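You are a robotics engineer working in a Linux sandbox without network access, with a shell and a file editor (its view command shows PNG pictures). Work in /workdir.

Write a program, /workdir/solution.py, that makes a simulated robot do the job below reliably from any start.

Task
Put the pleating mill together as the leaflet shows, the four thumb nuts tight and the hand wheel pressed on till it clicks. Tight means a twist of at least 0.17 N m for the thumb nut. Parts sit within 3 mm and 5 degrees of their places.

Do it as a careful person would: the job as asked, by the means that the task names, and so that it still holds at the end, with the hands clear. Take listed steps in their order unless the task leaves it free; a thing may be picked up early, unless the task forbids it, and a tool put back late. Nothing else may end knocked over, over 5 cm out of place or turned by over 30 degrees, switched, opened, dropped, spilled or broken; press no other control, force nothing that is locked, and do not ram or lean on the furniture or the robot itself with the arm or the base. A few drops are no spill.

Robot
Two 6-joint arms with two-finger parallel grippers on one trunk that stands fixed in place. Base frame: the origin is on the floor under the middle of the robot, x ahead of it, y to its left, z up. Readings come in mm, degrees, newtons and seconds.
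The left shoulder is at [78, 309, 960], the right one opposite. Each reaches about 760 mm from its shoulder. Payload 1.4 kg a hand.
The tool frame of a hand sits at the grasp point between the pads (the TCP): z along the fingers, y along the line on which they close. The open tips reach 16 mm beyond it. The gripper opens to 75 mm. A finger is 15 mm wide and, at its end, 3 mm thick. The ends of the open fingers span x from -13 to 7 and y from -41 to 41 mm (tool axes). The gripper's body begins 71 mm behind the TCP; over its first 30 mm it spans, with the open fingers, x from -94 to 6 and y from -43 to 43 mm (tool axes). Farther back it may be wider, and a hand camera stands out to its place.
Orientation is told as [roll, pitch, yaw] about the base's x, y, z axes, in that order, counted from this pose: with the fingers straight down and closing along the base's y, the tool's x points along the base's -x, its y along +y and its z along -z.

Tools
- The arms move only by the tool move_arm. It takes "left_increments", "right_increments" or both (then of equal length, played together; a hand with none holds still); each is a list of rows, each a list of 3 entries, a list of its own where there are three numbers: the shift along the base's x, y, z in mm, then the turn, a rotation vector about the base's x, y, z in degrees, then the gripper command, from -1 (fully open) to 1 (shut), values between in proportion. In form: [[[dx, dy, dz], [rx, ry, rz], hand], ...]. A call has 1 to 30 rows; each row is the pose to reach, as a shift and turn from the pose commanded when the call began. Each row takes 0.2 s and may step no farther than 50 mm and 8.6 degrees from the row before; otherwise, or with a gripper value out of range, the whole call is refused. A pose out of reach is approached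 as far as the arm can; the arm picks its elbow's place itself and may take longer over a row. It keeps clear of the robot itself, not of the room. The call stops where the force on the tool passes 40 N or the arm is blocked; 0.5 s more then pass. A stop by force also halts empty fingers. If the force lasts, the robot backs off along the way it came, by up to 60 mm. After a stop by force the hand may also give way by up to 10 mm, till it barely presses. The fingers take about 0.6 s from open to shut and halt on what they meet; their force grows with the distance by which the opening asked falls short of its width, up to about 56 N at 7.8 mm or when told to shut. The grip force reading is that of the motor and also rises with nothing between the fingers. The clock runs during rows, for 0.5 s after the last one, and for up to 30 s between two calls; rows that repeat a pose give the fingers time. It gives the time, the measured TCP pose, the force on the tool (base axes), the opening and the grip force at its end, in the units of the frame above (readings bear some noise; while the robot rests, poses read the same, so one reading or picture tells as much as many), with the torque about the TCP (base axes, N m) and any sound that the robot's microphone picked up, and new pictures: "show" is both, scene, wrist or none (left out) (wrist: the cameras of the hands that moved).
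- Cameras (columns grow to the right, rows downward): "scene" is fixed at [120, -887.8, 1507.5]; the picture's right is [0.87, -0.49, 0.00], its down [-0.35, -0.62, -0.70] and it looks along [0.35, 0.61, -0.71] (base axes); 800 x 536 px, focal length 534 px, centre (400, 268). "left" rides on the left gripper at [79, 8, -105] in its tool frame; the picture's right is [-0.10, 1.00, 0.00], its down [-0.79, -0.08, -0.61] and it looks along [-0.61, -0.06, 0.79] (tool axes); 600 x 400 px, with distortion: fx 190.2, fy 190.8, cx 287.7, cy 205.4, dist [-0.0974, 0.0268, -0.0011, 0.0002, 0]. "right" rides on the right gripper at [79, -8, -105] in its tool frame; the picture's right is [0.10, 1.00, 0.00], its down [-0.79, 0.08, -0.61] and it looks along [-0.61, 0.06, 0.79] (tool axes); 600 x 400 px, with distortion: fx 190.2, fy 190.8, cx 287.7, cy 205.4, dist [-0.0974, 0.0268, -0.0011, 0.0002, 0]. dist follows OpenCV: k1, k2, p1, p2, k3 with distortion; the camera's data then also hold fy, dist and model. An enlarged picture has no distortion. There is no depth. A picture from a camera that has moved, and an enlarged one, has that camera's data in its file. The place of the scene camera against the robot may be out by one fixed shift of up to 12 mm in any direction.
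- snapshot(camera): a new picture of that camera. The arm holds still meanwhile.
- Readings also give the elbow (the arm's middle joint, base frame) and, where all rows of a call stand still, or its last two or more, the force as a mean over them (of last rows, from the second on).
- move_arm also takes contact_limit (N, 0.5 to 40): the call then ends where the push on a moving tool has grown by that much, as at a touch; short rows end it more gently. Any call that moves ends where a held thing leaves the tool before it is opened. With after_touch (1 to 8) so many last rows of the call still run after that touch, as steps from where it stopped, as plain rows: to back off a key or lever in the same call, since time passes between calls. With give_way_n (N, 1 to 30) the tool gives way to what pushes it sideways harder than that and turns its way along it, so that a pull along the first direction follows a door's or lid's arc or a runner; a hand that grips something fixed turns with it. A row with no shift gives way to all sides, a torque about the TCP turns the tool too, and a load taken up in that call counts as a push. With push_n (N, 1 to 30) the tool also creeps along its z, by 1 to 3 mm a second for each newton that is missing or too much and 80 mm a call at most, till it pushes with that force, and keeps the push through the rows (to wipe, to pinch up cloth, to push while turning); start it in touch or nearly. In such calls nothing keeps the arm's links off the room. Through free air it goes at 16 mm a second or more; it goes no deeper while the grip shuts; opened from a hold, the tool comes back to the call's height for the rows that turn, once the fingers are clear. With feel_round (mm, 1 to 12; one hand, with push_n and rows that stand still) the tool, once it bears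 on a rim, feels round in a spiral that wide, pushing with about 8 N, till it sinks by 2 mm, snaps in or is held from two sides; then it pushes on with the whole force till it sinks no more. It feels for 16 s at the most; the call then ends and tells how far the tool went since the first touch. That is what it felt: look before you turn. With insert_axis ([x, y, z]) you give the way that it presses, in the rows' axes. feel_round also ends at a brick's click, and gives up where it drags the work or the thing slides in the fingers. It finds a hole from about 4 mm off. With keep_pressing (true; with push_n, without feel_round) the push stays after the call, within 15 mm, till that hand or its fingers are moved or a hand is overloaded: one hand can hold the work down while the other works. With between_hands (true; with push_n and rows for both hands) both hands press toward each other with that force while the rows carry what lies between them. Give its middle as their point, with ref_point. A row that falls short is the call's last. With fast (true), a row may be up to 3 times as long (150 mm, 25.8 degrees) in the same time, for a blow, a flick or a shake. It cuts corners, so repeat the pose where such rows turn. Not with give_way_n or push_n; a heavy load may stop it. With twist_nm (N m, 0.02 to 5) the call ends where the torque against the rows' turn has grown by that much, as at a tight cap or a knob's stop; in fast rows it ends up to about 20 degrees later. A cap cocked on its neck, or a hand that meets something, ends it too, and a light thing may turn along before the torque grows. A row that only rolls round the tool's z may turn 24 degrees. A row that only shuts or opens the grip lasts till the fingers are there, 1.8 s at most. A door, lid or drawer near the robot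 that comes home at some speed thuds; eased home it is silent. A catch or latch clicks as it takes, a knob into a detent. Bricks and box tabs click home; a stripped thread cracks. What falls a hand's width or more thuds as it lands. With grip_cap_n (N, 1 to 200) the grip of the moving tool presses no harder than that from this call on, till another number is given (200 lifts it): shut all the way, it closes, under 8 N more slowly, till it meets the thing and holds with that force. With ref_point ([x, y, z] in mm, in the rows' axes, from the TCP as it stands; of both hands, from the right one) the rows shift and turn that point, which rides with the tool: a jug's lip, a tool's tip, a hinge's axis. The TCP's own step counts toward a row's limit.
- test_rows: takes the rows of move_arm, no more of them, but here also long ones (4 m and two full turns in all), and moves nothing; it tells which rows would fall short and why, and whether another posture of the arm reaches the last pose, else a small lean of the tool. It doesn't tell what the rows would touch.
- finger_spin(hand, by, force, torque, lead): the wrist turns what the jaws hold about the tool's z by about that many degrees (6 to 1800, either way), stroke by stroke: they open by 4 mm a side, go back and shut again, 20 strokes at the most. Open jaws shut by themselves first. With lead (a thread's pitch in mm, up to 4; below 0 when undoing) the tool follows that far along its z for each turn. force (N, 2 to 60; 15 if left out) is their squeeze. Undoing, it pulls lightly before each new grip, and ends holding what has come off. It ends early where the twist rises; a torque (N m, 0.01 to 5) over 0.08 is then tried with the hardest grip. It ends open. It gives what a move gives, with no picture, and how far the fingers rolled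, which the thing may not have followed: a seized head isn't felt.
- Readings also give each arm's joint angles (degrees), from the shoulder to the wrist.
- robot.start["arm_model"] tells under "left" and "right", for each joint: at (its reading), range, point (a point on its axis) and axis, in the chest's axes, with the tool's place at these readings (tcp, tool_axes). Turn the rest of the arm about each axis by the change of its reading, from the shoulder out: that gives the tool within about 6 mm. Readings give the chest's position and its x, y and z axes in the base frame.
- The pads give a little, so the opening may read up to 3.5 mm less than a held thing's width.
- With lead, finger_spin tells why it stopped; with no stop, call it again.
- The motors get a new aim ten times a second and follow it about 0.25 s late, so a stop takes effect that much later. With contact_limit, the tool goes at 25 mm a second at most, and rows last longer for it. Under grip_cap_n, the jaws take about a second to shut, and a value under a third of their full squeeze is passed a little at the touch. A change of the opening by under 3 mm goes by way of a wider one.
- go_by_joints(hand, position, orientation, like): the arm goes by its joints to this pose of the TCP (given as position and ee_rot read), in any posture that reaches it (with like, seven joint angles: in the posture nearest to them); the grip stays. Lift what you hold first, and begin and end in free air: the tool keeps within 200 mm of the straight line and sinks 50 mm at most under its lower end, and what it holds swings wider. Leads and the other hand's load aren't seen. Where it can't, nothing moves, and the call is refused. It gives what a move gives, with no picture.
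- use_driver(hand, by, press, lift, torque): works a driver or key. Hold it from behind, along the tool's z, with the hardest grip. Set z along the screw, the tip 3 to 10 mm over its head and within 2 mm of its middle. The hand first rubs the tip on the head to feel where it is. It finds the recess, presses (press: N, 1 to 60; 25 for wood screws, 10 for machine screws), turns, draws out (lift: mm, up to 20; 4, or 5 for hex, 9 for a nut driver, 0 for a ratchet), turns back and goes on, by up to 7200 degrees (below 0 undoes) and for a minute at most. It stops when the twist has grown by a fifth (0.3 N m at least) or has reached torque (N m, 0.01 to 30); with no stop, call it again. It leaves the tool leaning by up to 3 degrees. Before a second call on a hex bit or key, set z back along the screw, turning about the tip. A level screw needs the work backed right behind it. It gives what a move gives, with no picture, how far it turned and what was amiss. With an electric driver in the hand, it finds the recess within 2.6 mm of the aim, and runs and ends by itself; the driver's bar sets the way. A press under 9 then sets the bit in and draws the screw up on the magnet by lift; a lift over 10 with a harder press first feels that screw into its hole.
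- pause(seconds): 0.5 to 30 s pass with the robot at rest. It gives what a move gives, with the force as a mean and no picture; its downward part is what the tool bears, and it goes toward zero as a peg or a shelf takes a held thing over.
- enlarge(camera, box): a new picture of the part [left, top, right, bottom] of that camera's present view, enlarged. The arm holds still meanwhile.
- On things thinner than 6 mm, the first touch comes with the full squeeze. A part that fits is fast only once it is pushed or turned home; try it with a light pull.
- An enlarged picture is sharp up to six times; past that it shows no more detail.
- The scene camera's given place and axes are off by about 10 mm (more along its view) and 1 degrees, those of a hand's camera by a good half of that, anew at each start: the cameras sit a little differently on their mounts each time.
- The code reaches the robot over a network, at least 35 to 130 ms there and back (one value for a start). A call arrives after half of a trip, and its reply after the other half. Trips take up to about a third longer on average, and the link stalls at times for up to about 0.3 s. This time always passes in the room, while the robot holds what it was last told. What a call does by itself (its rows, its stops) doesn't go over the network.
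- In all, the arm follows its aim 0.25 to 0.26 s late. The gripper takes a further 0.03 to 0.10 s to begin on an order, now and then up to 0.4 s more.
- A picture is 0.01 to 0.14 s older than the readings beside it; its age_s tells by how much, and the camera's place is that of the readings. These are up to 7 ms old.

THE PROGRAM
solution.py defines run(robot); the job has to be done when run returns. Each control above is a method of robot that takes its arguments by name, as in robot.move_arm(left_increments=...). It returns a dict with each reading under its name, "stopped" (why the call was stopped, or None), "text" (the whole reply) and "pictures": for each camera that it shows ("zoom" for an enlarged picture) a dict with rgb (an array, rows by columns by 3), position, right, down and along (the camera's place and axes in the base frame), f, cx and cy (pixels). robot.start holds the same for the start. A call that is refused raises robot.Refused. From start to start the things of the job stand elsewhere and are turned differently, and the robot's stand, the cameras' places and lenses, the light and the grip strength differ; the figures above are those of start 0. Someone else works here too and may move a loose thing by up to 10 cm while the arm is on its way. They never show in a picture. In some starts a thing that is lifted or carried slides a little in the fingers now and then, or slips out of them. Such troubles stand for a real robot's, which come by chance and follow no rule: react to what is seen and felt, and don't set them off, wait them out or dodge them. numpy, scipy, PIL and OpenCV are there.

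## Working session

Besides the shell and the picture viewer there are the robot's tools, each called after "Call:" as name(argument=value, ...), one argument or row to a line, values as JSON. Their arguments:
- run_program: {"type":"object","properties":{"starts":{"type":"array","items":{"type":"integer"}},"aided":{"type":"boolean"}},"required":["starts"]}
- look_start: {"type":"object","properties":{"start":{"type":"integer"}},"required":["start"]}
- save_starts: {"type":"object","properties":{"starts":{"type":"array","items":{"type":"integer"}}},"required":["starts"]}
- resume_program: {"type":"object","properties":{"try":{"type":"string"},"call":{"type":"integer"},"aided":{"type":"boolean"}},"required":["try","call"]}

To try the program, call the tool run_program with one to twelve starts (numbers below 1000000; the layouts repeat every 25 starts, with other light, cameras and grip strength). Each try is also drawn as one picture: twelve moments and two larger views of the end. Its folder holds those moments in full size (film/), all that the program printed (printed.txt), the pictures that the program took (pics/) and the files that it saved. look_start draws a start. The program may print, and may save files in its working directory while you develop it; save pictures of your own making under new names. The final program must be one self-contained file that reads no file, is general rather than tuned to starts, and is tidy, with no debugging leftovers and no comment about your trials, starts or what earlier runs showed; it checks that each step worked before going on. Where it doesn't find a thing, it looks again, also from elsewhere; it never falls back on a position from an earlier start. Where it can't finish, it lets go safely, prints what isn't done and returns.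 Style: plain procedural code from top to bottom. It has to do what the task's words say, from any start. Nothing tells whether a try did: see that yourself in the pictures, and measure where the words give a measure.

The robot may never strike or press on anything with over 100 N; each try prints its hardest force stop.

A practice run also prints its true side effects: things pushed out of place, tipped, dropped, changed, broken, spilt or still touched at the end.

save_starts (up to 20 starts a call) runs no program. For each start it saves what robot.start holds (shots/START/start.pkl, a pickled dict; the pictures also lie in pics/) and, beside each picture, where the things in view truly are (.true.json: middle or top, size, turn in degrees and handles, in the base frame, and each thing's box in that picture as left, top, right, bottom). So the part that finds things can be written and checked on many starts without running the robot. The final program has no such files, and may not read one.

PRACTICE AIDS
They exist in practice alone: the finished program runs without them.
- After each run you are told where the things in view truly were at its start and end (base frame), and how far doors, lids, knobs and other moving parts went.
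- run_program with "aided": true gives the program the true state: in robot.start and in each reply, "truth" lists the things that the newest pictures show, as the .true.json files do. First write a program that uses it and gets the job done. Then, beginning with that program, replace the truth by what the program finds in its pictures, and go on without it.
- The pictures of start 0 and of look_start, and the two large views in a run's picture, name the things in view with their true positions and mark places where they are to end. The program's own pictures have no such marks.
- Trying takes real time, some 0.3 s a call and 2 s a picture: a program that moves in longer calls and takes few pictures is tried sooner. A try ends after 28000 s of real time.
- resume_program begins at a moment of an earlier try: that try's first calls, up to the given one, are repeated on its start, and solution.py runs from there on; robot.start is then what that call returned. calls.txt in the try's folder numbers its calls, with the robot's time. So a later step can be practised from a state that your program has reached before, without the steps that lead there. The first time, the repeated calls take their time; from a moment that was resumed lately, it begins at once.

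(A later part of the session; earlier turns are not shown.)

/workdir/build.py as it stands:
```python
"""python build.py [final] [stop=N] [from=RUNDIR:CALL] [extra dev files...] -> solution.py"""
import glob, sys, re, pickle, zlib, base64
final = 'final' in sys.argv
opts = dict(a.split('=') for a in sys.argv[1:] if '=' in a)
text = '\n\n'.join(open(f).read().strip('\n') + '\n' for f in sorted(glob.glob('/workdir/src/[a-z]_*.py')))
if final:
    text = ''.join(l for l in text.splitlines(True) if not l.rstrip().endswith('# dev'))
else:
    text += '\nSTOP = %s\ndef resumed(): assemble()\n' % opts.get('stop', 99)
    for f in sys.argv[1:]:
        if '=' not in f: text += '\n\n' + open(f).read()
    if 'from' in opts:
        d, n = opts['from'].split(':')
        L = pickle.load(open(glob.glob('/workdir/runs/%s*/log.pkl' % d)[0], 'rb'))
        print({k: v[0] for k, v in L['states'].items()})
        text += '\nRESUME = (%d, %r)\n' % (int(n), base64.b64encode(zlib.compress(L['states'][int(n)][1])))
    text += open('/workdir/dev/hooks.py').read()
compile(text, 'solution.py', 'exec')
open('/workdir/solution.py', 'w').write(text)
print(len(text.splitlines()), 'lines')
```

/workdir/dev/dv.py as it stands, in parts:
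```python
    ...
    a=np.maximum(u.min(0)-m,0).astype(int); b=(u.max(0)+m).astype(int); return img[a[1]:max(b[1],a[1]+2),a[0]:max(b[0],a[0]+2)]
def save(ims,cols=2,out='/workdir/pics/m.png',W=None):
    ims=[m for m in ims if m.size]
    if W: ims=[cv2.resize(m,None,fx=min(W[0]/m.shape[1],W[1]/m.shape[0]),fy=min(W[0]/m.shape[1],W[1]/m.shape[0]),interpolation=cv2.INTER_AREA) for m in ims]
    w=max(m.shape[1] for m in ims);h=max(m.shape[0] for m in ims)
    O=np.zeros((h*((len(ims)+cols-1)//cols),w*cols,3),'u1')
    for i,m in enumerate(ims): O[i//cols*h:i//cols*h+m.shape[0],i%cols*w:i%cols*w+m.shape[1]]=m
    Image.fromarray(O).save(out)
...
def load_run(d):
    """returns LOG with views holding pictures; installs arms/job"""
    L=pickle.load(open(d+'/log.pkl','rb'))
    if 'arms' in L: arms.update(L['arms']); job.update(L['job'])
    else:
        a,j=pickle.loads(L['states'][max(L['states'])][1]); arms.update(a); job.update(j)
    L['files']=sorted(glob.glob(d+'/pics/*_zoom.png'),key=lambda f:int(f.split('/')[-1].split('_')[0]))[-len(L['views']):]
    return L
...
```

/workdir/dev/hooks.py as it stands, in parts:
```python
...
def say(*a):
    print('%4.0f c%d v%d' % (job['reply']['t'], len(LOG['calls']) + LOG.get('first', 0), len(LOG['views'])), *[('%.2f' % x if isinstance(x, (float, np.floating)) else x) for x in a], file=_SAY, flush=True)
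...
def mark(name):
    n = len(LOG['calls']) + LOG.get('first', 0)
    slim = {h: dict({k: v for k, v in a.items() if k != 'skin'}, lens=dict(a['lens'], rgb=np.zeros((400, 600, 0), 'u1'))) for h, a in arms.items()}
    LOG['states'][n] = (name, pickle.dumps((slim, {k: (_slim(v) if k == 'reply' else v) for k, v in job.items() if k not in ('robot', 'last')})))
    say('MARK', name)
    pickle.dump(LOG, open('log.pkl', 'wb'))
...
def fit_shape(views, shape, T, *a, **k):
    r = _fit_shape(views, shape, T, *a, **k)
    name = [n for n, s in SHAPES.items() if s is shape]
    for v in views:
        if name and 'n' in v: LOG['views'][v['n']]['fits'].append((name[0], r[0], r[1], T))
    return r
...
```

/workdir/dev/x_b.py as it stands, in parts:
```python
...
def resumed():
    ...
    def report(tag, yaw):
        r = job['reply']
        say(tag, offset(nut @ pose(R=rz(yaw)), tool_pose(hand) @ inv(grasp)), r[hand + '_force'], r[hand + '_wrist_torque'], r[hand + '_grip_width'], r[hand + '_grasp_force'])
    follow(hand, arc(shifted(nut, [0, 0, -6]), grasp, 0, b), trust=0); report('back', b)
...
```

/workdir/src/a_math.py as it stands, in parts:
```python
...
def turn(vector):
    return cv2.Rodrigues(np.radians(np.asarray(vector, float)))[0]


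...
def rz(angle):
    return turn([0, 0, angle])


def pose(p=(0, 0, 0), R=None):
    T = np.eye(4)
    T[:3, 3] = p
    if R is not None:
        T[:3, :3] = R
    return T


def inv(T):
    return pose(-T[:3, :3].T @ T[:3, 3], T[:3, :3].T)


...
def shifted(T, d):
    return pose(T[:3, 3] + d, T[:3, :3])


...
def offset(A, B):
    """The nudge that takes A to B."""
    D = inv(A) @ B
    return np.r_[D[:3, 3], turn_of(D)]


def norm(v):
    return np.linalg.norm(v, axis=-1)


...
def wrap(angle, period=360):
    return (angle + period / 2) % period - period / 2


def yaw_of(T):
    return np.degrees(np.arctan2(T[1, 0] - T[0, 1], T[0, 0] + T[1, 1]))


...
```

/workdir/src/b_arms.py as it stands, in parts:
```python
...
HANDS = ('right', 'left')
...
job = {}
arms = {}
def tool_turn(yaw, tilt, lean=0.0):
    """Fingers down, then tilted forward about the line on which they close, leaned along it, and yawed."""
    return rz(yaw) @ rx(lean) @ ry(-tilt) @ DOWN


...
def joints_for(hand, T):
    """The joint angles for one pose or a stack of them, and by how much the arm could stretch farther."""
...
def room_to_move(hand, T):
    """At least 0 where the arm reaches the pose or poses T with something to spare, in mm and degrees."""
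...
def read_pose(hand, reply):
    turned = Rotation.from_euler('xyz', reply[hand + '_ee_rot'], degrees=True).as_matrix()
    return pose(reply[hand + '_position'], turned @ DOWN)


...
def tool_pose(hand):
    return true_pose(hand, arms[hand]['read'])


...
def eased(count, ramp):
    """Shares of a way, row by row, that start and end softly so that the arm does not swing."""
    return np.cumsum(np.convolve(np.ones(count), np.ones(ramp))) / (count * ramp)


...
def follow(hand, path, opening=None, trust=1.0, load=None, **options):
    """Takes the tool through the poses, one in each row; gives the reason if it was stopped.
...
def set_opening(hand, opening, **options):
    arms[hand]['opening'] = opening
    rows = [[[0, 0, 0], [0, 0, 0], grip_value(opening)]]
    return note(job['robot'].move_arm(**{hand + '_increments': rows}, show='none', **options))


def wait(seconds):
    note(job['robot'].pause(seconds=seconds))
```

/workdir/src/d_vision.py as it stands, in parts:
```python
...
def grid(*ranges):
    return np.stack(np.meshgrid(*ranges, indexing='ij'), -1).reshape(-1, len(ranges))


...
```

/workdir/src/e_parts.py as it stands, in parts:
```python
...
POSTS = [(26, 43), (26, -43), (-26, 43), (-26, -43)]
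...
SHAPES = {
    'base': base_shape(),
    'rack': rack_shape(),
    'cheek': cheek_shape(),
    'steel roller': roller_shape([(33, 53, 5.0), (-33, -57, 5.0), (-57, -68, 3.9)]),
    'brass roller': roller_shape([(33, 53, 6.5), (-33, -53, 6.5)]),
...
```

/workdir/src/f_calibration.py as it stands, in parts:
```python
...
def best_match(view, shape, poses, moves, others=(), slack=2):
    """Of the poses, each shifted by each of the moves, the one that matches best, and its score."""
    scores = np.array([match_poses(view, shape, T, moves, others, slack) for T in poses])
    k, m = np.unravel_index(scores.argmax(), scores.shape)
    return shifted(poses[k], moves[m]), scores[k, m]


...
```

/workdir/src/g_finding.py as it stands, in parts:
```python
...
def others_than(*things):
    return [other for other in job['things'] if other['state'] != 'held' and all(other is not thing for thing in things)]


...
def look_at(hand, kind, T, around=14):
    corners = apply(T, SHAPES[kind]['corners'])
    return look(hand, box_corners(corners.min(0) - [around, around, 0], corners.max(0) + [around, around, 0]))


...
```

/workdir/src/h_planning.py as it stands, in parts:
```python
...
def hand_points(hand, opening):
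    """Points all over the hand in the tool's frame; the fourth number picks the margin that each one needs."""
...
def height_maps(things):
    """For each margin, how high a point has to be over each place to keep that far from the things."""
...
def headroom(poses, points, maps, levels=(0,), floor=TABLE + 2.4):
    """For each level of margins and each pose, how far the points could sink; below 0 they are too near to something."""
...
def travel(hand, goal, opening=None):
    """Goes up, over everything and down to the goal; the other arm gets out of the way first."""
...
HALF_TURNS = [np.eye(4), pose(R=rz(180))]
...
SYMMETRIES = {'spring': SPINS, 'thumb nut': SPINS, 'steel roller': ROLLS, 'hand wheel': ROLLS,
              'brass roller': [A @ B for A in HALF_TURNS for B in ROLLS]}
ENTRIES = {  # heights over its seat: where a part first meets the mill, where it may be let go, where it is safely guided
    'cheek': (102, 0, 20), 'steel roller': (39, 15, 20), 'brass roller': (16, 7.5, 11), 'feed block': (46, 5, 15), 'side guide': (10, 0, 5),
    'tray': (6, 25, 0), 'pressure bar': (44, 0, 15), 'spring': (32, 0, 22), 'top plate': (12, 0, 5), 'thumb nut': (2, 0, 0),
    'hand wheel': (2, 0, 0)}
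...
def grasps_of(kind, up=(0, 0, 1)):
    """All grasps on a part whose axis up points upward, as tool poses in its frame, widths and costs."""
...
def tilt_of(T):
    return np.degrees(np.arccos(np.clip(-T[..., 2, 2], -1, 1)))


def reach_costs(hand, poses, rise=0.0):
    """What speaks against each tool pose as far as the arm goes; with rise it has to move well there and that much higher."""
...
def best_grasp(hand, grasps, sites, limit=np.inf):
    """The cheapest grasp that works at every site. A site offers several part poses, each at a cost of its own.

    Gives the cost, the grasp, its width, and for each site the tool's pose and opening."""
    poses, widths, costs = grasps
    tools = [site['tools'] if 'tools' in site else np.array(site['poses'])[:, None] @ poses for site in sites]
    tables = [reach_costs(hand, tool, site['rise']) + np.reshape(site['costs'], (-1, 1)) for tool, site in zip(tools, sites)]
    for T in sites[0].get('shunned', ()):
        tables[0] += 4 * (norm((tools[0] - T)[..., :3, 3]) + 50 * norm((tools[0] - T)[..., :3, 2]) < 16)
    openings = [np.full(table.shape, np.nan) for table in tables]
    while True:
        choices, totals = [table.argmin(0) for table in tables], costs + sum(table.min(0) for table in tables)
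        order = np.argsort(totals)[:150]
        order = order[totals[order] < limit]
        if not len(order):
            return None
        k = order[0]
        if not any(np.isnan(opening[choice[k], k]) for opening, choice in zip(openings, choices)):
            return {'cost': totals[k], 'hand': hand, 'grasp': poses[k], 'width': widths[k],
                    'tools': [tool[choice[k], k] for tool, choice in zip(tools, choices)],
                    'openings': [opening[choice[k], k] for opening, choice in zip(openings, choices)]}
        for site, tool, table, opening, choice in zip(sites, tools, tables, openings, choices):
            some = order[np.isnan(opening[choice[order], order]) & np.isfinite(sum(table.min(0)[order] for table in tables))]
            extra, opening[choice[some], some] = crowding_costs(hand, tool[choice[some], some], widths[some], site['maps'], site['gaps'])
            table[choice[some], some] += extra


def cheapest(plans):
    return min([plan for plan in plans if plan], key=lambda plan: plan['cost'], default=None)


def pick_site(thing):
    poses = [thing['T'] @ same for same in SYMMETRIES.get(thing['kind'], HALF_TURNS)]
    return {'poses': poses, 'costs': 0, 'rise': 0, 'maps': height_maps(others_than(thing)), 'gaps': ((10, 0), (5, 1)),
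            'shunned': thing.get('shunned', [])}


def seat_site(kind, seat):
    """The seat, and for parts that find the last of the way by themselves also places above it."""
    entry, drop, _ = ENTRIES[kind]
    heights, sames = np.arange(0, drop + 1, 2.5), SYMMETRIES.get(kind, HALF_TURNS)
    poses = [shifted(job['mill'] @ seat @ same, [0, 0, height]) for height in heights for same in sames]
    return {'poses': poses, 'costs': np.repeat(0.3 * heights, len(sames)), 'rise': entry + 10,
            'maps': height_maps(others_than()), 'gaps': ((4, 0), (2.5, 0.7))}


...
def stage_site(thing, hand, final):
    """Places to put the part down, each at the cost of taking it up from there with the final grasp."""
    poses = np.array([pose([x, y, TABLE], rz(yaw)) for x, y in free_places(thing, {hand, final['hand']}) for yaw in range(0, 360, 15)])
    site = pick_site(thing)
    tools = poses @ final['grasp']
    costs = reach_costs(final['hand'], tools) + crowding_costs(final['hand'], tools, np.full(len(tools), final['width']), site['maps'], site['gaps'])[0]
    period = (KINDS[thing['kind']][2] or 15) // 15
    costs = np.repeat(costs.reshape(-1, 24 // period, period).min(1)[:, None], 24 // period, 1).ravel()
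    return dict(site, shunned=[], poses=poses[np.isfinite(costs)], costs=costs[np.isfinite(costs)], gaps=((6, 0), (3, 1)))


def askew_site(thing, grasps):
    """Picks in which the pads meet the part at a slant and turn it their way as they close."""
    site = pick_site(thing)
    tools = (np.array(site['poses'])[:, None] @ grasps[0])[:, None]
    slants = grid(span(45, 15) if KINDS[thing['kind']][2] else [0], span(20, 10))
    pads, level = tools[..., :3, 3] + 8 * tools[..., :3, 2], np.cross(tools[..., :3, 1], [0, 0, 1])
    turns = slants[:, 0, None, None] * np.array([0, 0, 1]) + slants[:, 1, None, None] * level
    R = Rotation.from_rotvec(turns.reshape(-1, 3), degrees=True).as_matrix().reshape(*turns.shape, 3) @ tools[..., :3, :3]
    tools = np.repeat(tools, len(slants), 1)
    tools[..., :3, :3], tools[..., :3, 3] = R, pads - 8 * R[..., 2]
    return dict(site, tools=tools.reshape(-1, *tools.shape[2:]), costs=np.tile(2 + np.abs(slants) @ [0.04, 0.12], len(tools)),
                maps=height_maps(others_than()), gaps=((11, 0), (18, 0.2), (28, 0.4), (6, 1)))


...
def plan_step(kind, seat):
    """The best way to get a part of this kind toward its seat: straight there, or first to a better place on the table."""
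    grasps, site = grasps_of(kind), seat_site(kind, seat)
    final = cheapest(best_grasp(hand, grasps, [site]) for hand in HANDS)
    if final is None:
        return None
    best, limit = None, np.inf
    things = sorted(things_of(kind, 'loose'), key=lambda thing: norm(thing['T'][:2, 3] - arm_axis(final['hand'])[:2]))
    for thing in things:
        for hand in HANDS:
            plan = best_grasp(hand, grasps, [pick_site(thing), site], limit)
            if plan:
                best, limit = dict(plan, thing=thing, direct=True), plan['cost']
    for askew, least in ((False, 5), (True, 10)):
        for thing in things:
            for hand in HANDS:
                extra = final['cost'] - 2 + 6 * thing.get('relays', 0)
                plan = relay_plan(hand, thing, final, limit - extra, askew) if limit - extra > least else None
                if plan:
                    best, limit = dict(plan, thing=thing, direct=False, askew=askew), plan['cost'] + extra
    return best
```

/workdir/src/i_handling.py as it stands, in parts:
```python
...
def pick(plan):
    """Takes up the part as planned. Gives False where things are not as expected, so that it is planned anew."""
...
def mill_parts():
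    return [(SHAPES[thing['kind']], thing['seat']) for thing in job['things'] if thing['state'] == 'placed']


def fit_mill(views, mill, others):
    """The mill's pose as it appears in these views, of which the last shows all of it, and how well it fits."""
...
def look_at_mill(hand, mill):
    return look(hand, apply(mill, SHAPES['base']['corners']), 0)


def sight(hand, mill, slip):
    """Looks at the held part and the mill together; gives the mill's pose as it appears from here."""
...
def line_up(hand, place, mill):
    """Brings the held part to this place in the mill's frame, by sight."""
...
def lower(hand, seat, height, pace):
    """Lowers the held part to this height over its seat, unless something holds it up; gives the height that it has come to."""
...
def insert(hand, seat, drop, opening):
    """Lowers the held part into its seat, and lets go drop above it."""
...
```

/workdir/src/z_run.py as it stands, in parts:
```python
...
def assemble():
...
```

```bash
cd /workdir; cat dev/t_stiff.py | head -40; cat dev/x_repeat.py | head -40; sed -n 1,5p runs/022_start29/calls.txt | cut -c1-300
```

```text
import sys; sys.path.insert(0,'dev')
from dv import *
def jac(hand,q):
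    T=chain(hand,q)[0]; J=[]
    for k in range(6):
        d=np.zeros(6); d[k]=0.01; U=chain(hand,q+d)[0]
        J.append(np.r_[(U[:3,3]-T[:3,3])/1000, np.radians(turn_of(U[:3,:3]@T[:3,:3].T))]/np.radians(0.01))
    return np.array(J).T
def track(L,hand,first=0):
    C=None; out=[]
    for n,(name,a,r,t) in enumerate(L['calls']):
        if hand+'_position' not in r: continue
        P=read_pose(hand,r); q=joints_for(hand,P)[0]
        if n<first: continue
        if C is None: C=P
        elif hand+'_increments' in a:
            row=a[hand+'_increments'][-1]; C=pose(C[:3,3]+row[0],turn(row[1])@C[:3,:3])
        tau=jac(hand,q).T@np.r_[r[hand+'_force'],r[hand+'_wrist_torque']]
        out.append((n+L.get('first',0)+1,q,joints_for(hand,C)[0]-q,tau,r[hand+'_force']))
    return out
if __name__=='__main__':
    L=load_run(glob.glob('runs/018*')[0]); o=track(L,'right',1)
    E=np.array([x[2] for x in o]); Tau=np.array([x[3] for x in o])
    for k in range(6):
        p=np.polyfit(np.radians(E[:,k]),Tau[:,k],1); print(k+1,p,np.std(Tau[:,k]-np.polyval(p,np.radians(E[:,k]))),np.std(Tau[:,k]))
    L=load_run(glob.glob('runs/019*')[0]); o=track(L,'right',1)
    for x in o:
        if 150<x[0]<=208: print(x[0],x[2],x[3],x[4])
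def resumed():
    hand='right'; arms[hand]['bias']=np.eye(4)
    plan=plan_step('steel roller',pose((0,0,23.7))); pick(plan)
    rng=np.random.default_rng(0)
    for goal in (shifted(plan['tools'][1],[0,0,60]), pose([530,-140,880],tool_turn(0,20))):
        travel(hand,goal); qg=joints_for(hand,goal)[0]
        dq=joints_for(hand,shifted(goal,[0,0,7]))[0]-qg
        say('goal',qg,dq)
        for name,pre,n,ramp in (('a',dq+[.55,0,0,0,.5,.5],3,2),('b',np.sign(dq+.1)*np.maximum(abs(dq),.8),5,3),('c',np.sign(dq+.1)*np.maximum(abs(dq),.8),2,2),('d',np.sign(dq+.1)*np.maximum(abs(dq),1.3),8,3)):
            for k in range(4):
                move(hand,[nudged(goal,rng.normal(0,1,6)*[1.5,1.5,1.5,.5,.5,.5])],pressing=True)
                above=chain(hand,qg+pre)[0]
                follow(hand,straight(aimed_pose(hand),above)+[above]+[between(above,goal,s) for s in eased(n,ramp)],pressing=True)
                q1=arms[hand]['read']; e1=tool_pose(hand)[:3,3]-goal[:3,3]
                if k==0: wait(0.5); say('  creep',arms[hand]['read']-q1)
                say(name,q1-motor_joints(hand,goal),e1)
1 0.1 s enlarge
2 2.2 s move_arm
3 2.3 s enlarge
4 3.1 s enlarge
5 6.5 s move_arm
```

```bash
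cd /workdir; cat > dev/t_slip.py <<'E'
import sys; sys.path.insert(0,'dev')
from t_stiff import *
import re, matplotlib; matplotlib.use('Agg'); import matplotlib.pyplot as plt
fig,ax=plt.subplots(2,3,figsize=(15,8)); ax=ax.ravel()
for run,col in (('022_start29','r'),('022_start26','g'),('022_start28','b')):
    L=load_run('runs/'+run)
    downs={int(m.group(1)) for m in re.finditer(r' c(\d+) v\d+   down',open('runs/%s/say.txt'%run).read())}
    hand='right'; C=None; D=[]
    for n,(name,a,r,t) in enumerate(L['calls']):
        if hand+'_position' not in r: continue
        P=read_pose(hand,r); q=joints_for(hand,P)[0]
        if C is None: C=P; continue
        if hand+'_increments' in a:
            Q=np.array([joints_for(hand,pose(C[:3,3]+row[0],turn(row[1])@C[:3,:3]))[0] for row in a[hand+'_increments']])
            row=a[hand+'_increments'][-1]; C=pose(C[:3,3]+row[0],turn(row[1])@C[:3,:3])
            if n+1 in downs:
                st=L['states']; held=r[hand+'_grasp_force']>8
                D.append(np.r_[Q[-1]-Q[-5],Q[-1]-q,held,n])
    D=np.array(D)
    for k in range(6):
        for h,m in ((0,'o'),(1,'x')):
            s=D[:,12]==h; ax[k].plot(D[s,k],D[s,6+k],col+m,ms=4)
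        ax[k].set_title('joint %d'%(k+1)); ax[k].grid(True)
plt.tight_layout(); plt.savefig('pics/m.png',dpi=85)
E
python dev/t_slip.py
```

```text
Traceback (most recent call last):
  File "/workdir/dev/t_slip.py", line 3, in <module>
    import re, matplotlib; matplotlib.use('Agg'); import matplotlib.pyplot as plt
    ^^^^^^^^^^^^^^^^^^^^^
ModuleNotFoundError: No module named 'matplotlib'
```

```bash
cd /workdir; cat > dev/plot.py <<'E'
import numpy as np, cv2
from PIL import Image
class Ax:
    def __init__(s,title=''): s.items=[]; s.title=title
    def plot(s,x,y,c=(255,0,0),m='o'): s.items.append((np.asarray(x,float),np.asarray(y,float),c,m))
    def render(s,W=460,H=330):
        im=np.full((H,W,3),255,'u1'); X=np.concatenate([i[0] for i in s.items]); Y=np.concatenate([i[1] for i in s.items])
        lim=lambda v:(v.min()-.05*np.ptp(v)-1e-6,v.max()+.05*np.ptp(v)+1e-6)
        (x0,x1),(y0,y1)=getattr(s,'xlim',lim(X)),getattr(s,'ylim',lim(Y))
        f=lambda x,y:(int(40+(x-x0)/(x1-x0)*(W-45)),int(H-20-(y-y0)/(y1-y0)*(H-25)))
        def ticks(a,b):
            st=10**np.floor(np.log10((b-a)/4)); st*= 5 if (b-a)/st>25 else 2 if (b-a)/st>10 else 1
            return np.arange(np.ceil(a/st)*st,b,st)
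        for t in ticks(x0,x1): cv2.line(im,f(t,y0),f(t,y1),(120,)*3 if abs(t)<1e-9 else (225,)*3); cv2.putText(im,'%g'%round(t,4),(f(t,y0)[0]-10,H-5),0,.4,(0,0,0))
        for t in ticks(y0,y1): cv2.line(im,f(x0,t),f(x1,t),(120,)*3 if abs(t)<1e-9 else (225,)*3); cv2.putText(im,'%g'%round(t,4),(2,f(x0,t)[1]+4),0,.4,(0,0,0))
        for x,y,c,m in s.items:
            P=[f(a,b) for a,b in zip(x,y)]
            if m=='-':
                for a,b in zip(P[:-1],P[1:]): cv2.line(im,a,b,c,1,cv2.LINE_AA)
            for p in P: cv2.circle(im,p,2 if m!='x' else 3,c,-1 if m!='x' else 1)
        cv2.putText(im,s.title,(50,18),0,.55,(0,0,0),1); return im
def show(axes,cols=3,out='/workdir/pics/m.png',**k):
    ims=[a.render(**k) for a in axes]; ims+=[ims[0]*0+255]*(-len(ims)%cols)
    Image.fromarray(np.vstack([np.hstack(ims[i:i+cols]) for i in range(0,len(ims),cols)])).save(out)
RED,GREEN,BLUE=(220,0,0),(0,160,0),(0,0,230)
E
python - <<'E'
s=open('/workdir/dev/t_slip.py').read()
s=s.replace("import re, matplotlib; matplotlib.use('Agg'); import matplotlib.pyplot as plt","import re; from plot import *").replace("fig,ax=plt.subplots(2,3,figsize=(15,8)); ax=ax.ravel()","ax=[Ax('joint %d'%(k+1)) for k in range(6)]")
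s=s.replace("'r')","RED)").replace("'g')","GREEN)").replace("'b')","BLUE)").replace("col+m,ms=4","col,m").replace("        ax[k].set_title('joint %d'%(k+1)); ax[k].grid(True)\n","").replace("plt.tight_layout(); plt.savefig('pics/m.png',dpi=85)","show(ax)")
open('/workdir/dev/t_slip.py','w').write(s)
E
python dev/t_slip.py
```

```text
(no output)
```

View /workdir/pics/m.png

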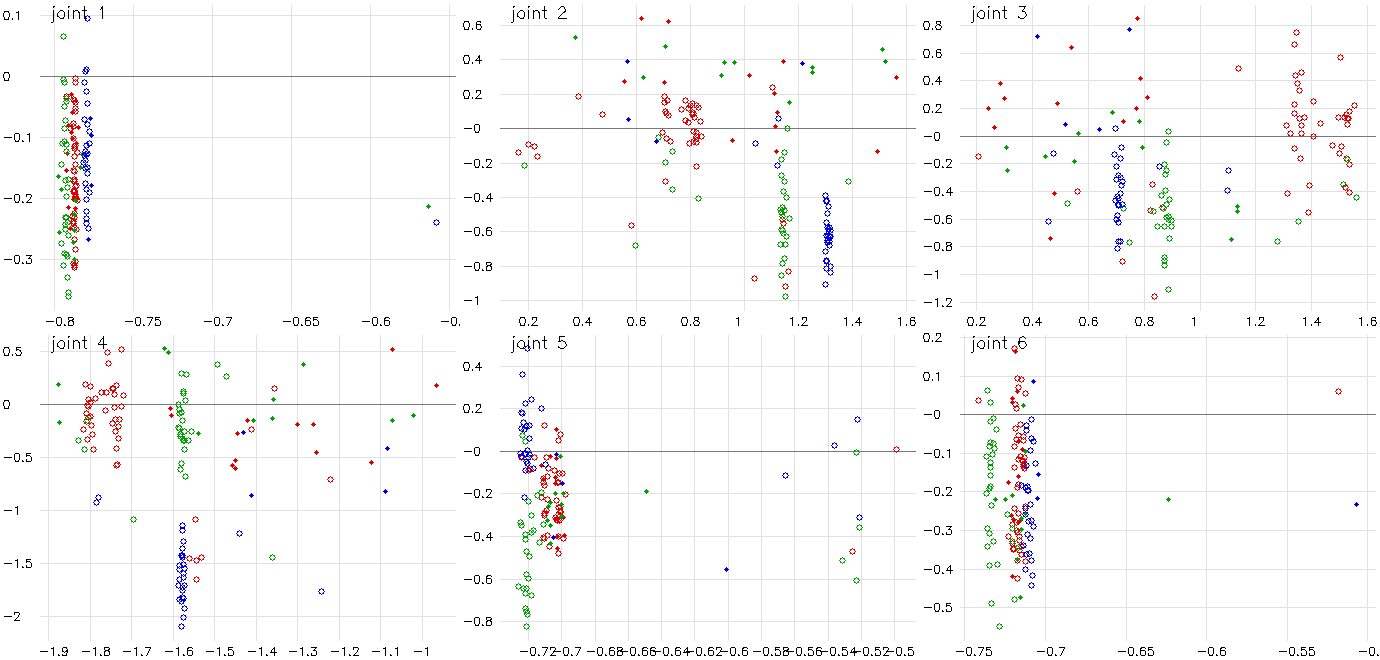

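```bash
cd /workdir; cat > dev/t_stroke.py <<'E'
exec(open('/workdir/dev/dv.py').read())
L=load_run('runs/023_start29')
print(arms['right']['errors'][:6],arms['right']['shift'],arms['left']['errors'][:6],arms['left']['shift'])
def turn_range(hand, nut, grasp, least):
    yaws = np.arange(0, 360, 4.0)
    good = room_to_move(hand, np.array([nut @ pose(R=rz(yaw)) @ grasp for yaw in yaws])) >= least
    runs = [np.argmin(np.r_[np.roll(good, -k), False]) for k in range(len(yaws))]
    return 4*max(runs)
for mx,my in ((505.5,-180),(505.5,-80),(505.5,20),(555.5,-180),(555.5,-130),(555.5,-30),(555.5,20)):
    for x,y in POSTS:
        nut=pose([mx+x,my+y,731+100]); out=[]
        for tilt in (-16,-8,0,8,16,24,32,40):
            g=pose([0,0,5],tool_turn(0,tilt))@pose([0,0,-16])
            out.append(max((turn_range(h,nut,g,6),h[0]) for h in HANDS))
        print(mx,my,(x,y),' '.join('%4d%s'%o for o in out))
E
python dev/t_stroke.py
```

```text
[-0.33 -0.44  0.45  3.43  0.24 -2.7 ] [15.64  3.56 -3.13] [-0.45 -0.65  0.56  0.55 -0.57 -6.14] [ 4.1  -4.46 -0.47]
505.5 -180 (26, 43)   32r   32r   36r  220r  196r  184r  180r  172r
505.5 -180 (26, -43)   40r   44r   68r  224r  216r  204r  192r  184r
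505.5 -180 (-26, 43)   52r   68r  232r  224r  216r  208r  200r  188r
505.5 -180 (-26, -43)   64r   92r  228r  224r  216r  204r  196r  188r
505.5 -80 (26, 43)   12r    0r    0r    0r    0r  120r  136r  144r
505.5 -80 (26, -43)   32r   28r   32r   52r  188r  180r  176r  172r
505.5 -80 (-26, 43)   36r   36r   40r  224r  204r  188r  180r  172r
505.5 -80 (-26, -43)   52r   64r  228r  220r  216r  208r  196r  188r
505.5 20 (26, 43)   16l   12l    0r    0r   88l  140l  152l  156l
505.5 20 (26, -43)    8r    0r    0r    0r    0r  104r  128r  140r
505.5 20 (-26, 43)   40l   44l   64l  220l  212l  200l  188l  180l
505.5 20 (-26, -43)   28r   28r   32r   60r  188r  180r  176r  172r
555.5 -180 (26, 43)    8r    0r    0r    0r    0r  104r  132r  140r
555.5 -180 (26, -43)   20r   12r    0r    0r   92r  140r  152r  156r
555.5 -180 (-26, 43)   32r   36r   36r  220r  200r  188r  180r  172r
555.5 -180 (-26, -43)   40r   48r   72r  224r  216r  204r  192r  184r
555.5 -130 (26, 43)    0r    0r    0r    0r    0r   64r  112r  128r
555.5 -130 (26, -43)   12r    4r    0r    0r    0r  124r  144r  148r
555.5 -130 (-26, 43)   24r   20r   12r    0r  148r  164r  164r  164r
555.5 -130 (-26, -43)   36r   40r   52r  220r  212r  196r  184r  180r
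555.5 -30 (26, 43)    0r    0r    0r    0r    0r    0r   64l  100l
555.5 -30 (26, -43)    0r    0r    0r    0r    0r   44r  104r  124r
555.5 -30 (-26, 43)    4l    0r    0r    0r    0r  100l  124l  140l
555.5 -30 (-26, -43)   20r   16r    8r    0r  120r  152r  160r  160r
555.5 20 (26, 43)    0r    0r    0r    0r    0r   20l  100l  120l
555.5 20 (26, -43)    0r    0r    0r    0r    0r    0r   76r  104r
555.5 20 (-26, 43)   16l   12l    0r    0r  100l  144l  152l  156l
555.5 20 (-26, -43)    8r    0r    0r    0r    0r  108r  132r  144r
```

```bash
cd /workdir; python - <<'E'
p='/workdir/src/h_planning.py'; s=open(p).read()
s=s.replace('''def seat_site(kind, seat):
    """The seat, and for parts that find the last of the way by themselves also places above it."""
    entry, drop, _ = ENTRIES[kind]
    heights, sames = np.arange(0, drop + 1, 2.5), SYMMETRIES.get(kind, HALF_TURNS)
    poses = [shifted(job['mill'] @ seat @ same, [0, 0, height]) for height in heights for same in sames]
    return {'poses': poses, 'costs': np.repeat(0.3 * heights, len(sames)), 'rise': entry + 10,
            'maps': height_maps(others_than()), 'gaps': ((4, 0), (2.5, 0.7))}
''','''def runs_back(good):
    """For each entry of a ring, how many good ones follow it backward without a gap, itself counted."""
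    return np.cumprod([np.roll(good, k, 0) for k in range(len(good))], 0).sum(0)


def seat_site(hand, kind, seat):
    """The seat, and for parts that find the last of the way by themselves also places above it.

    A nut is best put on so that a long clockwise stroke can follow."""
    entry, drop, _ = ENTRIES[kind]
    heights, sames = np.arange(0, drop + 1, 2.5), SYMMETRIES.get(kind, HALF_TURNS)
    poses = np.array([shifted(job['mill'] @ seat @ same, [0, 0, height]) for height in heights for same in sames])
    costs = np.repeat(0.3 * heights, len(sames))[:, None]
    if kind == 'thumb nut':
        good = room_to_move(hand, poses[:, None] @ grasps_of(kind)[0]) > 8
        strokes = runs_back(good)
        costs = np.where(strokes > 4, 60 / np.maximum(strokes, 1) + 200 / np.maximum(strokes.max(0), 1) - 13, np.inf)
    return {'poses': poses, 'costs': costs, 'rise': entry + 10, 'maps': height_maps(others_than()), 'gaps': ((4, 0), (2.5, 0.7))}
''')
s=s.replace("tables = [reach_costs(hand, tool, site['rise']) + np.reshape(site['costs'], (-1, 1)) for tool, site in zip(tools, sites)]","tables = [reach_costs(hand, tool, site['rise']) + site['costs'] for tool, site in zip(tools, sites)]")
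s=s.replace("costs=costs[np.isfinite(costs)], gaps","costs=costs[np.isfinite(costs), None], gaps")
s=s.replace("costs=np.tile(2 + np.abs(slants) @ [0.04, 0.12], len(tools)),","costs=np.tile(2 + np.abs(slants) @ [0.04, 0.12], len(tools))[:, None],")
s=s.replace('''    grasps, site = grasps_of(kind), seat_site(kind, seat)
    final = cheapest(best_grasp(hand, grasps, [site]) for hand in HANDS)''','''    grasps, sites = grasps_of(kind), {hand: seat_site(hand, kind, seat) for hand in HANDS}
    final = cheapest(best_grasp(hand, grasps, [sites[hand]]) for hand in HANDS)''')
s=s.replace("[pick_site(thing), site], limit)","[pick_site(thing), sites[hand]], limit)")
open(p,'w').write(s)
E
cat > dev/x_b.py <<'E'
def stroke_range(hand, nut, grasp, opening):
    """The first and the last yaw of the longest clockwise stroke that the hand can make round the nut."""
    yaws, maps = np.arange(-180, 180, 4.0), height_maps(others_than())
    tools = np.array([nut @ pose(R=rz(yaw)) @ grasp for yaw in yaws])
    strokes = runs_back((room_to_move(hand, tools) > 8) & (headroom(tools, hand_points(hand, opening), maps)[0] > -1))
    return yaws[strokes.argmax()], yaws[strokes.argmax()] - 4.0 * (strokes.max() - 1)

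def arc(nut, grasp, a, b, sink=0):
    return [shifted(nut @ pose(R=rz(a + (b - a) * s)) @ grasp, [0, 0, -sink * s]) for s in eased(int(abs(b - a) / 7.8) + 1, 3)]

def nut_height(hand, mill, seat):
    T = mill @ seat
    views = [look_at(hand, 'thumb nut', T, 10), look_at_mill(hand, mill)]
    mill = fit_mill(views, mill, [(SHAPES['thumb nut'], T)])
    others = [(other, mill @ place) for other, place in mill_parts()]
    T, _ = best_match(views[0], SHAPES['thumb nut'], [mill @ seat], grid([0], [0], np.arange(-9, 5, 0.5)), others, 3)
    T, share, count = fit_shape(views[:1], SHAPES['thumb nut'], T, [0.3, 0.3, 3, 0.5, 0.5, 0.3], others, (6, 5, 4, 3, 2, 2))
    say('NUT', offset(mill @ seat, T), share, count)
    return mill, offset(mill @ seat, T)[2]

def resumed():
    assemble()
    seat = pose((-26, -43, 100))
    plan = plan_step('thumb nut', seat)
    say('PLAN', plan['hand'], plan['direct'], plan['cost'], plan['width'], plan['grasp'][:3, 3], [(T[:3, 3], round(tilt_of(T))) for T in plan['tools']], plan['openings'])
    hand = plan['hand']
    if not pick(plan): return
    held = arms[hand]['held']
    T = inv(job['mill']) @ plan['tools'][1] @ inv(plan['grasp'])
    held['grip'] = held['grip'] @ pose(R=T[:3, :3].T)
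    grasp = pose(R=T[:3, :3]) @ plan['grasp']
    over = shifted(seat, [0, 0, 5])
    travel(hand, job['mill'] @ shifted(over, [0, 0, 7]) @ inv(held['grip']))
    mill = sight(hand, job['mill'], 4)
    for attempt in range(4):
        mill = line_up(hand, over, mill)
        lower(hand, mill @ seat, -4, 2.2)
        mill = sight(hand, mill, 0)
        d = offset(mill @ seat, tool_pose(hand) @ held['grip'])
        say('ON', d)
        if norm(d[:2]) < 1.3: break
    nut = pose((mill @ seat)[:3, 3] + [0, 0, 0.7])
    b, a = stroke_range(hand, shifted(nut, [0, 0, -6]), grasp, 36)
    turns = 360 * np.round((a + b) / 720); a, b = a - turns, b - turns
    say('range', a, b)
    def report(tag, yaw):
        r = job['reply']
        say(tag, offset(nut @ pose(R=rz(yaw)), tool_pose(hand) @ inv(grasp)), r[hand + '_force'], r[hand + '_wrist_torque'], r[hand + '_grip_width'], r[hand + '_grasp_force'], [l for l in r['text'].split('\n') if 'sound' in l or 'hear' in l])
    follow(hand, arc(shifted(nut, [0, 0, -5]), inv(held['grip']), 0, a), trust=0); report('first', a)
    mill = sight(hand, mill, 0)
    say('ON', offset(mill @ seat @ pose(R=rz(a)), tool_pose(hand) @ held['grip']))
    follow(hand, [nut @ pose(R=rz(a)) @ inv(held['grip'])] * 2, trust=0)
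    arms[hand]['held'] = None
    set_opening(hand, 36); report('open', a)
    arms[hand]['told'] = None
    yaw = a
    for k in range(22):
        follow(hand, arc(nut, grasp, yaw, b), 36); report('ready', b)
        mill, z = nut_height(hand, mill, seat)
        nut = pose((mill @ seat)[:3, 3] + [0, 0, z])
        follow(hand, [nut @ pose(R=rz(b)) @ grasp] * 2, trust=0)
        set_opening(hand, 20); report('shut', b)
        stopped = follow(hand, arc(shifted(nut, [0, 0, -2]), grasp, b, a), trust=0, twist_nm=0.35); report('turned', a)
        if stopped: wait(0.5); report('  rest', a)
        set_opening(hand, 36)
        arms[hand]['told'] = None
        yaw = yaw_of(tool_pose(hand) @ inv(grasp))
        yaw = (a + b) / 2 + wrap(yaw - (a + b) / 2)
        job['stops'] = job.get('stops', 0) + bool(stopped)
        if job['stops'] > 3: break
    nut_height(hand, mill, seat)
    mark('end')
E
cat > dev/t_a.py <<'E'
exec(open('/workdir/dev/dv.py').read())
def say(*a): print(*a)
L=load_run('runs/023_start29')
for x,y in POSTS:
    t=time.time(); plan=plan_step('thumb nut',pose((x,y,100)))
    say('PLAN', plan['hand'], plan['direct'], plan['cost'], plan['width'], plan['grasp'][:3, 3], [(T[:3, 3], round(tilt_of(T))) for T in plan['tools']], plan['openings'],time.time()-t)
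E
python dev/t_a.py; python build.py from=022_start29:484 stop=15 dev/x_b.py >/dev/null
```

```text
PLAN left True 12.988698935181773 23.2 [ 3.51  0.   19.62] [(array([329.64,  65.  , 739.75]), 24), (array([529.67,  62.01, 850.62]), 24)] [np.float64(43.2), np.float64(31.2)] 2.3438124656677246
PLAN right True 16.020117100458428 23.2 [-5.48  0.   21.07] [(array([335.07,  62.51, 741.2 ]), 32), (array([531.82, -28.19, 852.07]), 32)] [np.float64(43.2), np.float64(31.2)] 1.5693883895874023
PLAN left True 5.455903996895566 23.2 [ 2.23  0.   20.84] [(array([330.9 ,  65.55, 740.98]), 8), (array([479.53,  61.61, 851.84]), 8)] [np.float64(43.2), np.float64(31.2)] 1.5951926708221436
PLAN right True 8.22439495320334 23.2 [ 3.51  0.   19.62] [(array([334.08,  64.21, 739.75]), 24), (array([481.38, -26.14, 850.62]), 24)] [np.float64(43.2), np.float64(31.2)] 1.7095856666564941
```

Call:
resume_program(
  try="022_start29",
  call=484,
)

```text
start 29: the program ran to its end; ended at 1380 s after 272 calls; force stops 0; side effects: none; picture: runs/025_start29/film.png
truly, at the start (base frame, mm): steel roller middle [559.0, -219.0, 743.0], turned 6.0 degrees; brass roller middle [616.0, -211.0, 745.0], turned 1.0 degrees; slotted cheek middle [430.0, 259.0, 749.0], turned -82.0 degrees; pressure bar middle [433.0, 182.0, 726.0], turned 129.0 degrees; side guide middle [487.0, 322.0, 728.0], turned -118.0 degrees; slotted cheek middle [360.0, 14.0, 749.0], turned 106.0 degrees; pressure bar middle [610.0, 137.0, 726.0], turned 160.0 degrees; side guide middle [536.0, 205.0, 728.0], turned 15.0 degrees; feed block middle [596.0, 384.0, 738.0], turned 58.0 degrees; catch tray middle [644.0, -71.0, 731.0], turned 102.0 degrees; top plate middle [397.0, -276.0, 732.0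], turned -177.0 degrees; die spring middle [436.0, 413.0, 730.0], turned -149.0 degrees; die spring middle [473.0, -93.0, 730.0], turned 159.0 degrees; die spring middle [708.0, 136.0, 730.0], turned -22.0 degrees; die spring middle [603.0, 205.0, 730.0], turned 70.0 degrees; hand wheel middle [496.0, -212.0, 747.0], turned 112.0 degrees
truly, at the end (base frame, mm): steel roller middle [506.0, 12.0, 756.0], turned 0.0 degrees; brass roller middle [505.0, 18.0, 782.0], turned 180.0 degrees; slotted cheek middle [505.0, -24.0, 761.0], turned -90.0 degrees; pressure bar middle [505.0, 62.0, 795.0], turned 90.0 degrees; side guide middle [461.0, 43.0, 776.0], turned -90.0 degrees; slotted cheek middle [506.0, 63.0, 761.0], turned 90.0 degrees; pressure bar middle [505.0, -24.0, 795.0], turned 90.0 degrees; side guide middle [461.0, -3.0, 776.0], turned 90.0 degrees; feed block middle [461.0, 20.0, 750.0], turned 90.0 degrees; catch tray middle [558.0, 19.0, 746.0], turned 90.0 degrees; top plate middle [506.0, 20.0, 834.0], turned -90.0 degrees; die spring middle [532.0, 62.0, 811.0], turned -80.0 degrees; die spring middle [531.0, -23.0, 811.0], turned 121.0 degrees; die spring middle [479.0, -24.0, 811.0], turned 81.0 degrees; die spring middle [494.0, 60.0, 809.0], turned 96.0 degrees; hand wheel middle [497.0, -212.0, 747.0], turned 1.0 degrees
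wall 1045 cpu 50 views 91
```

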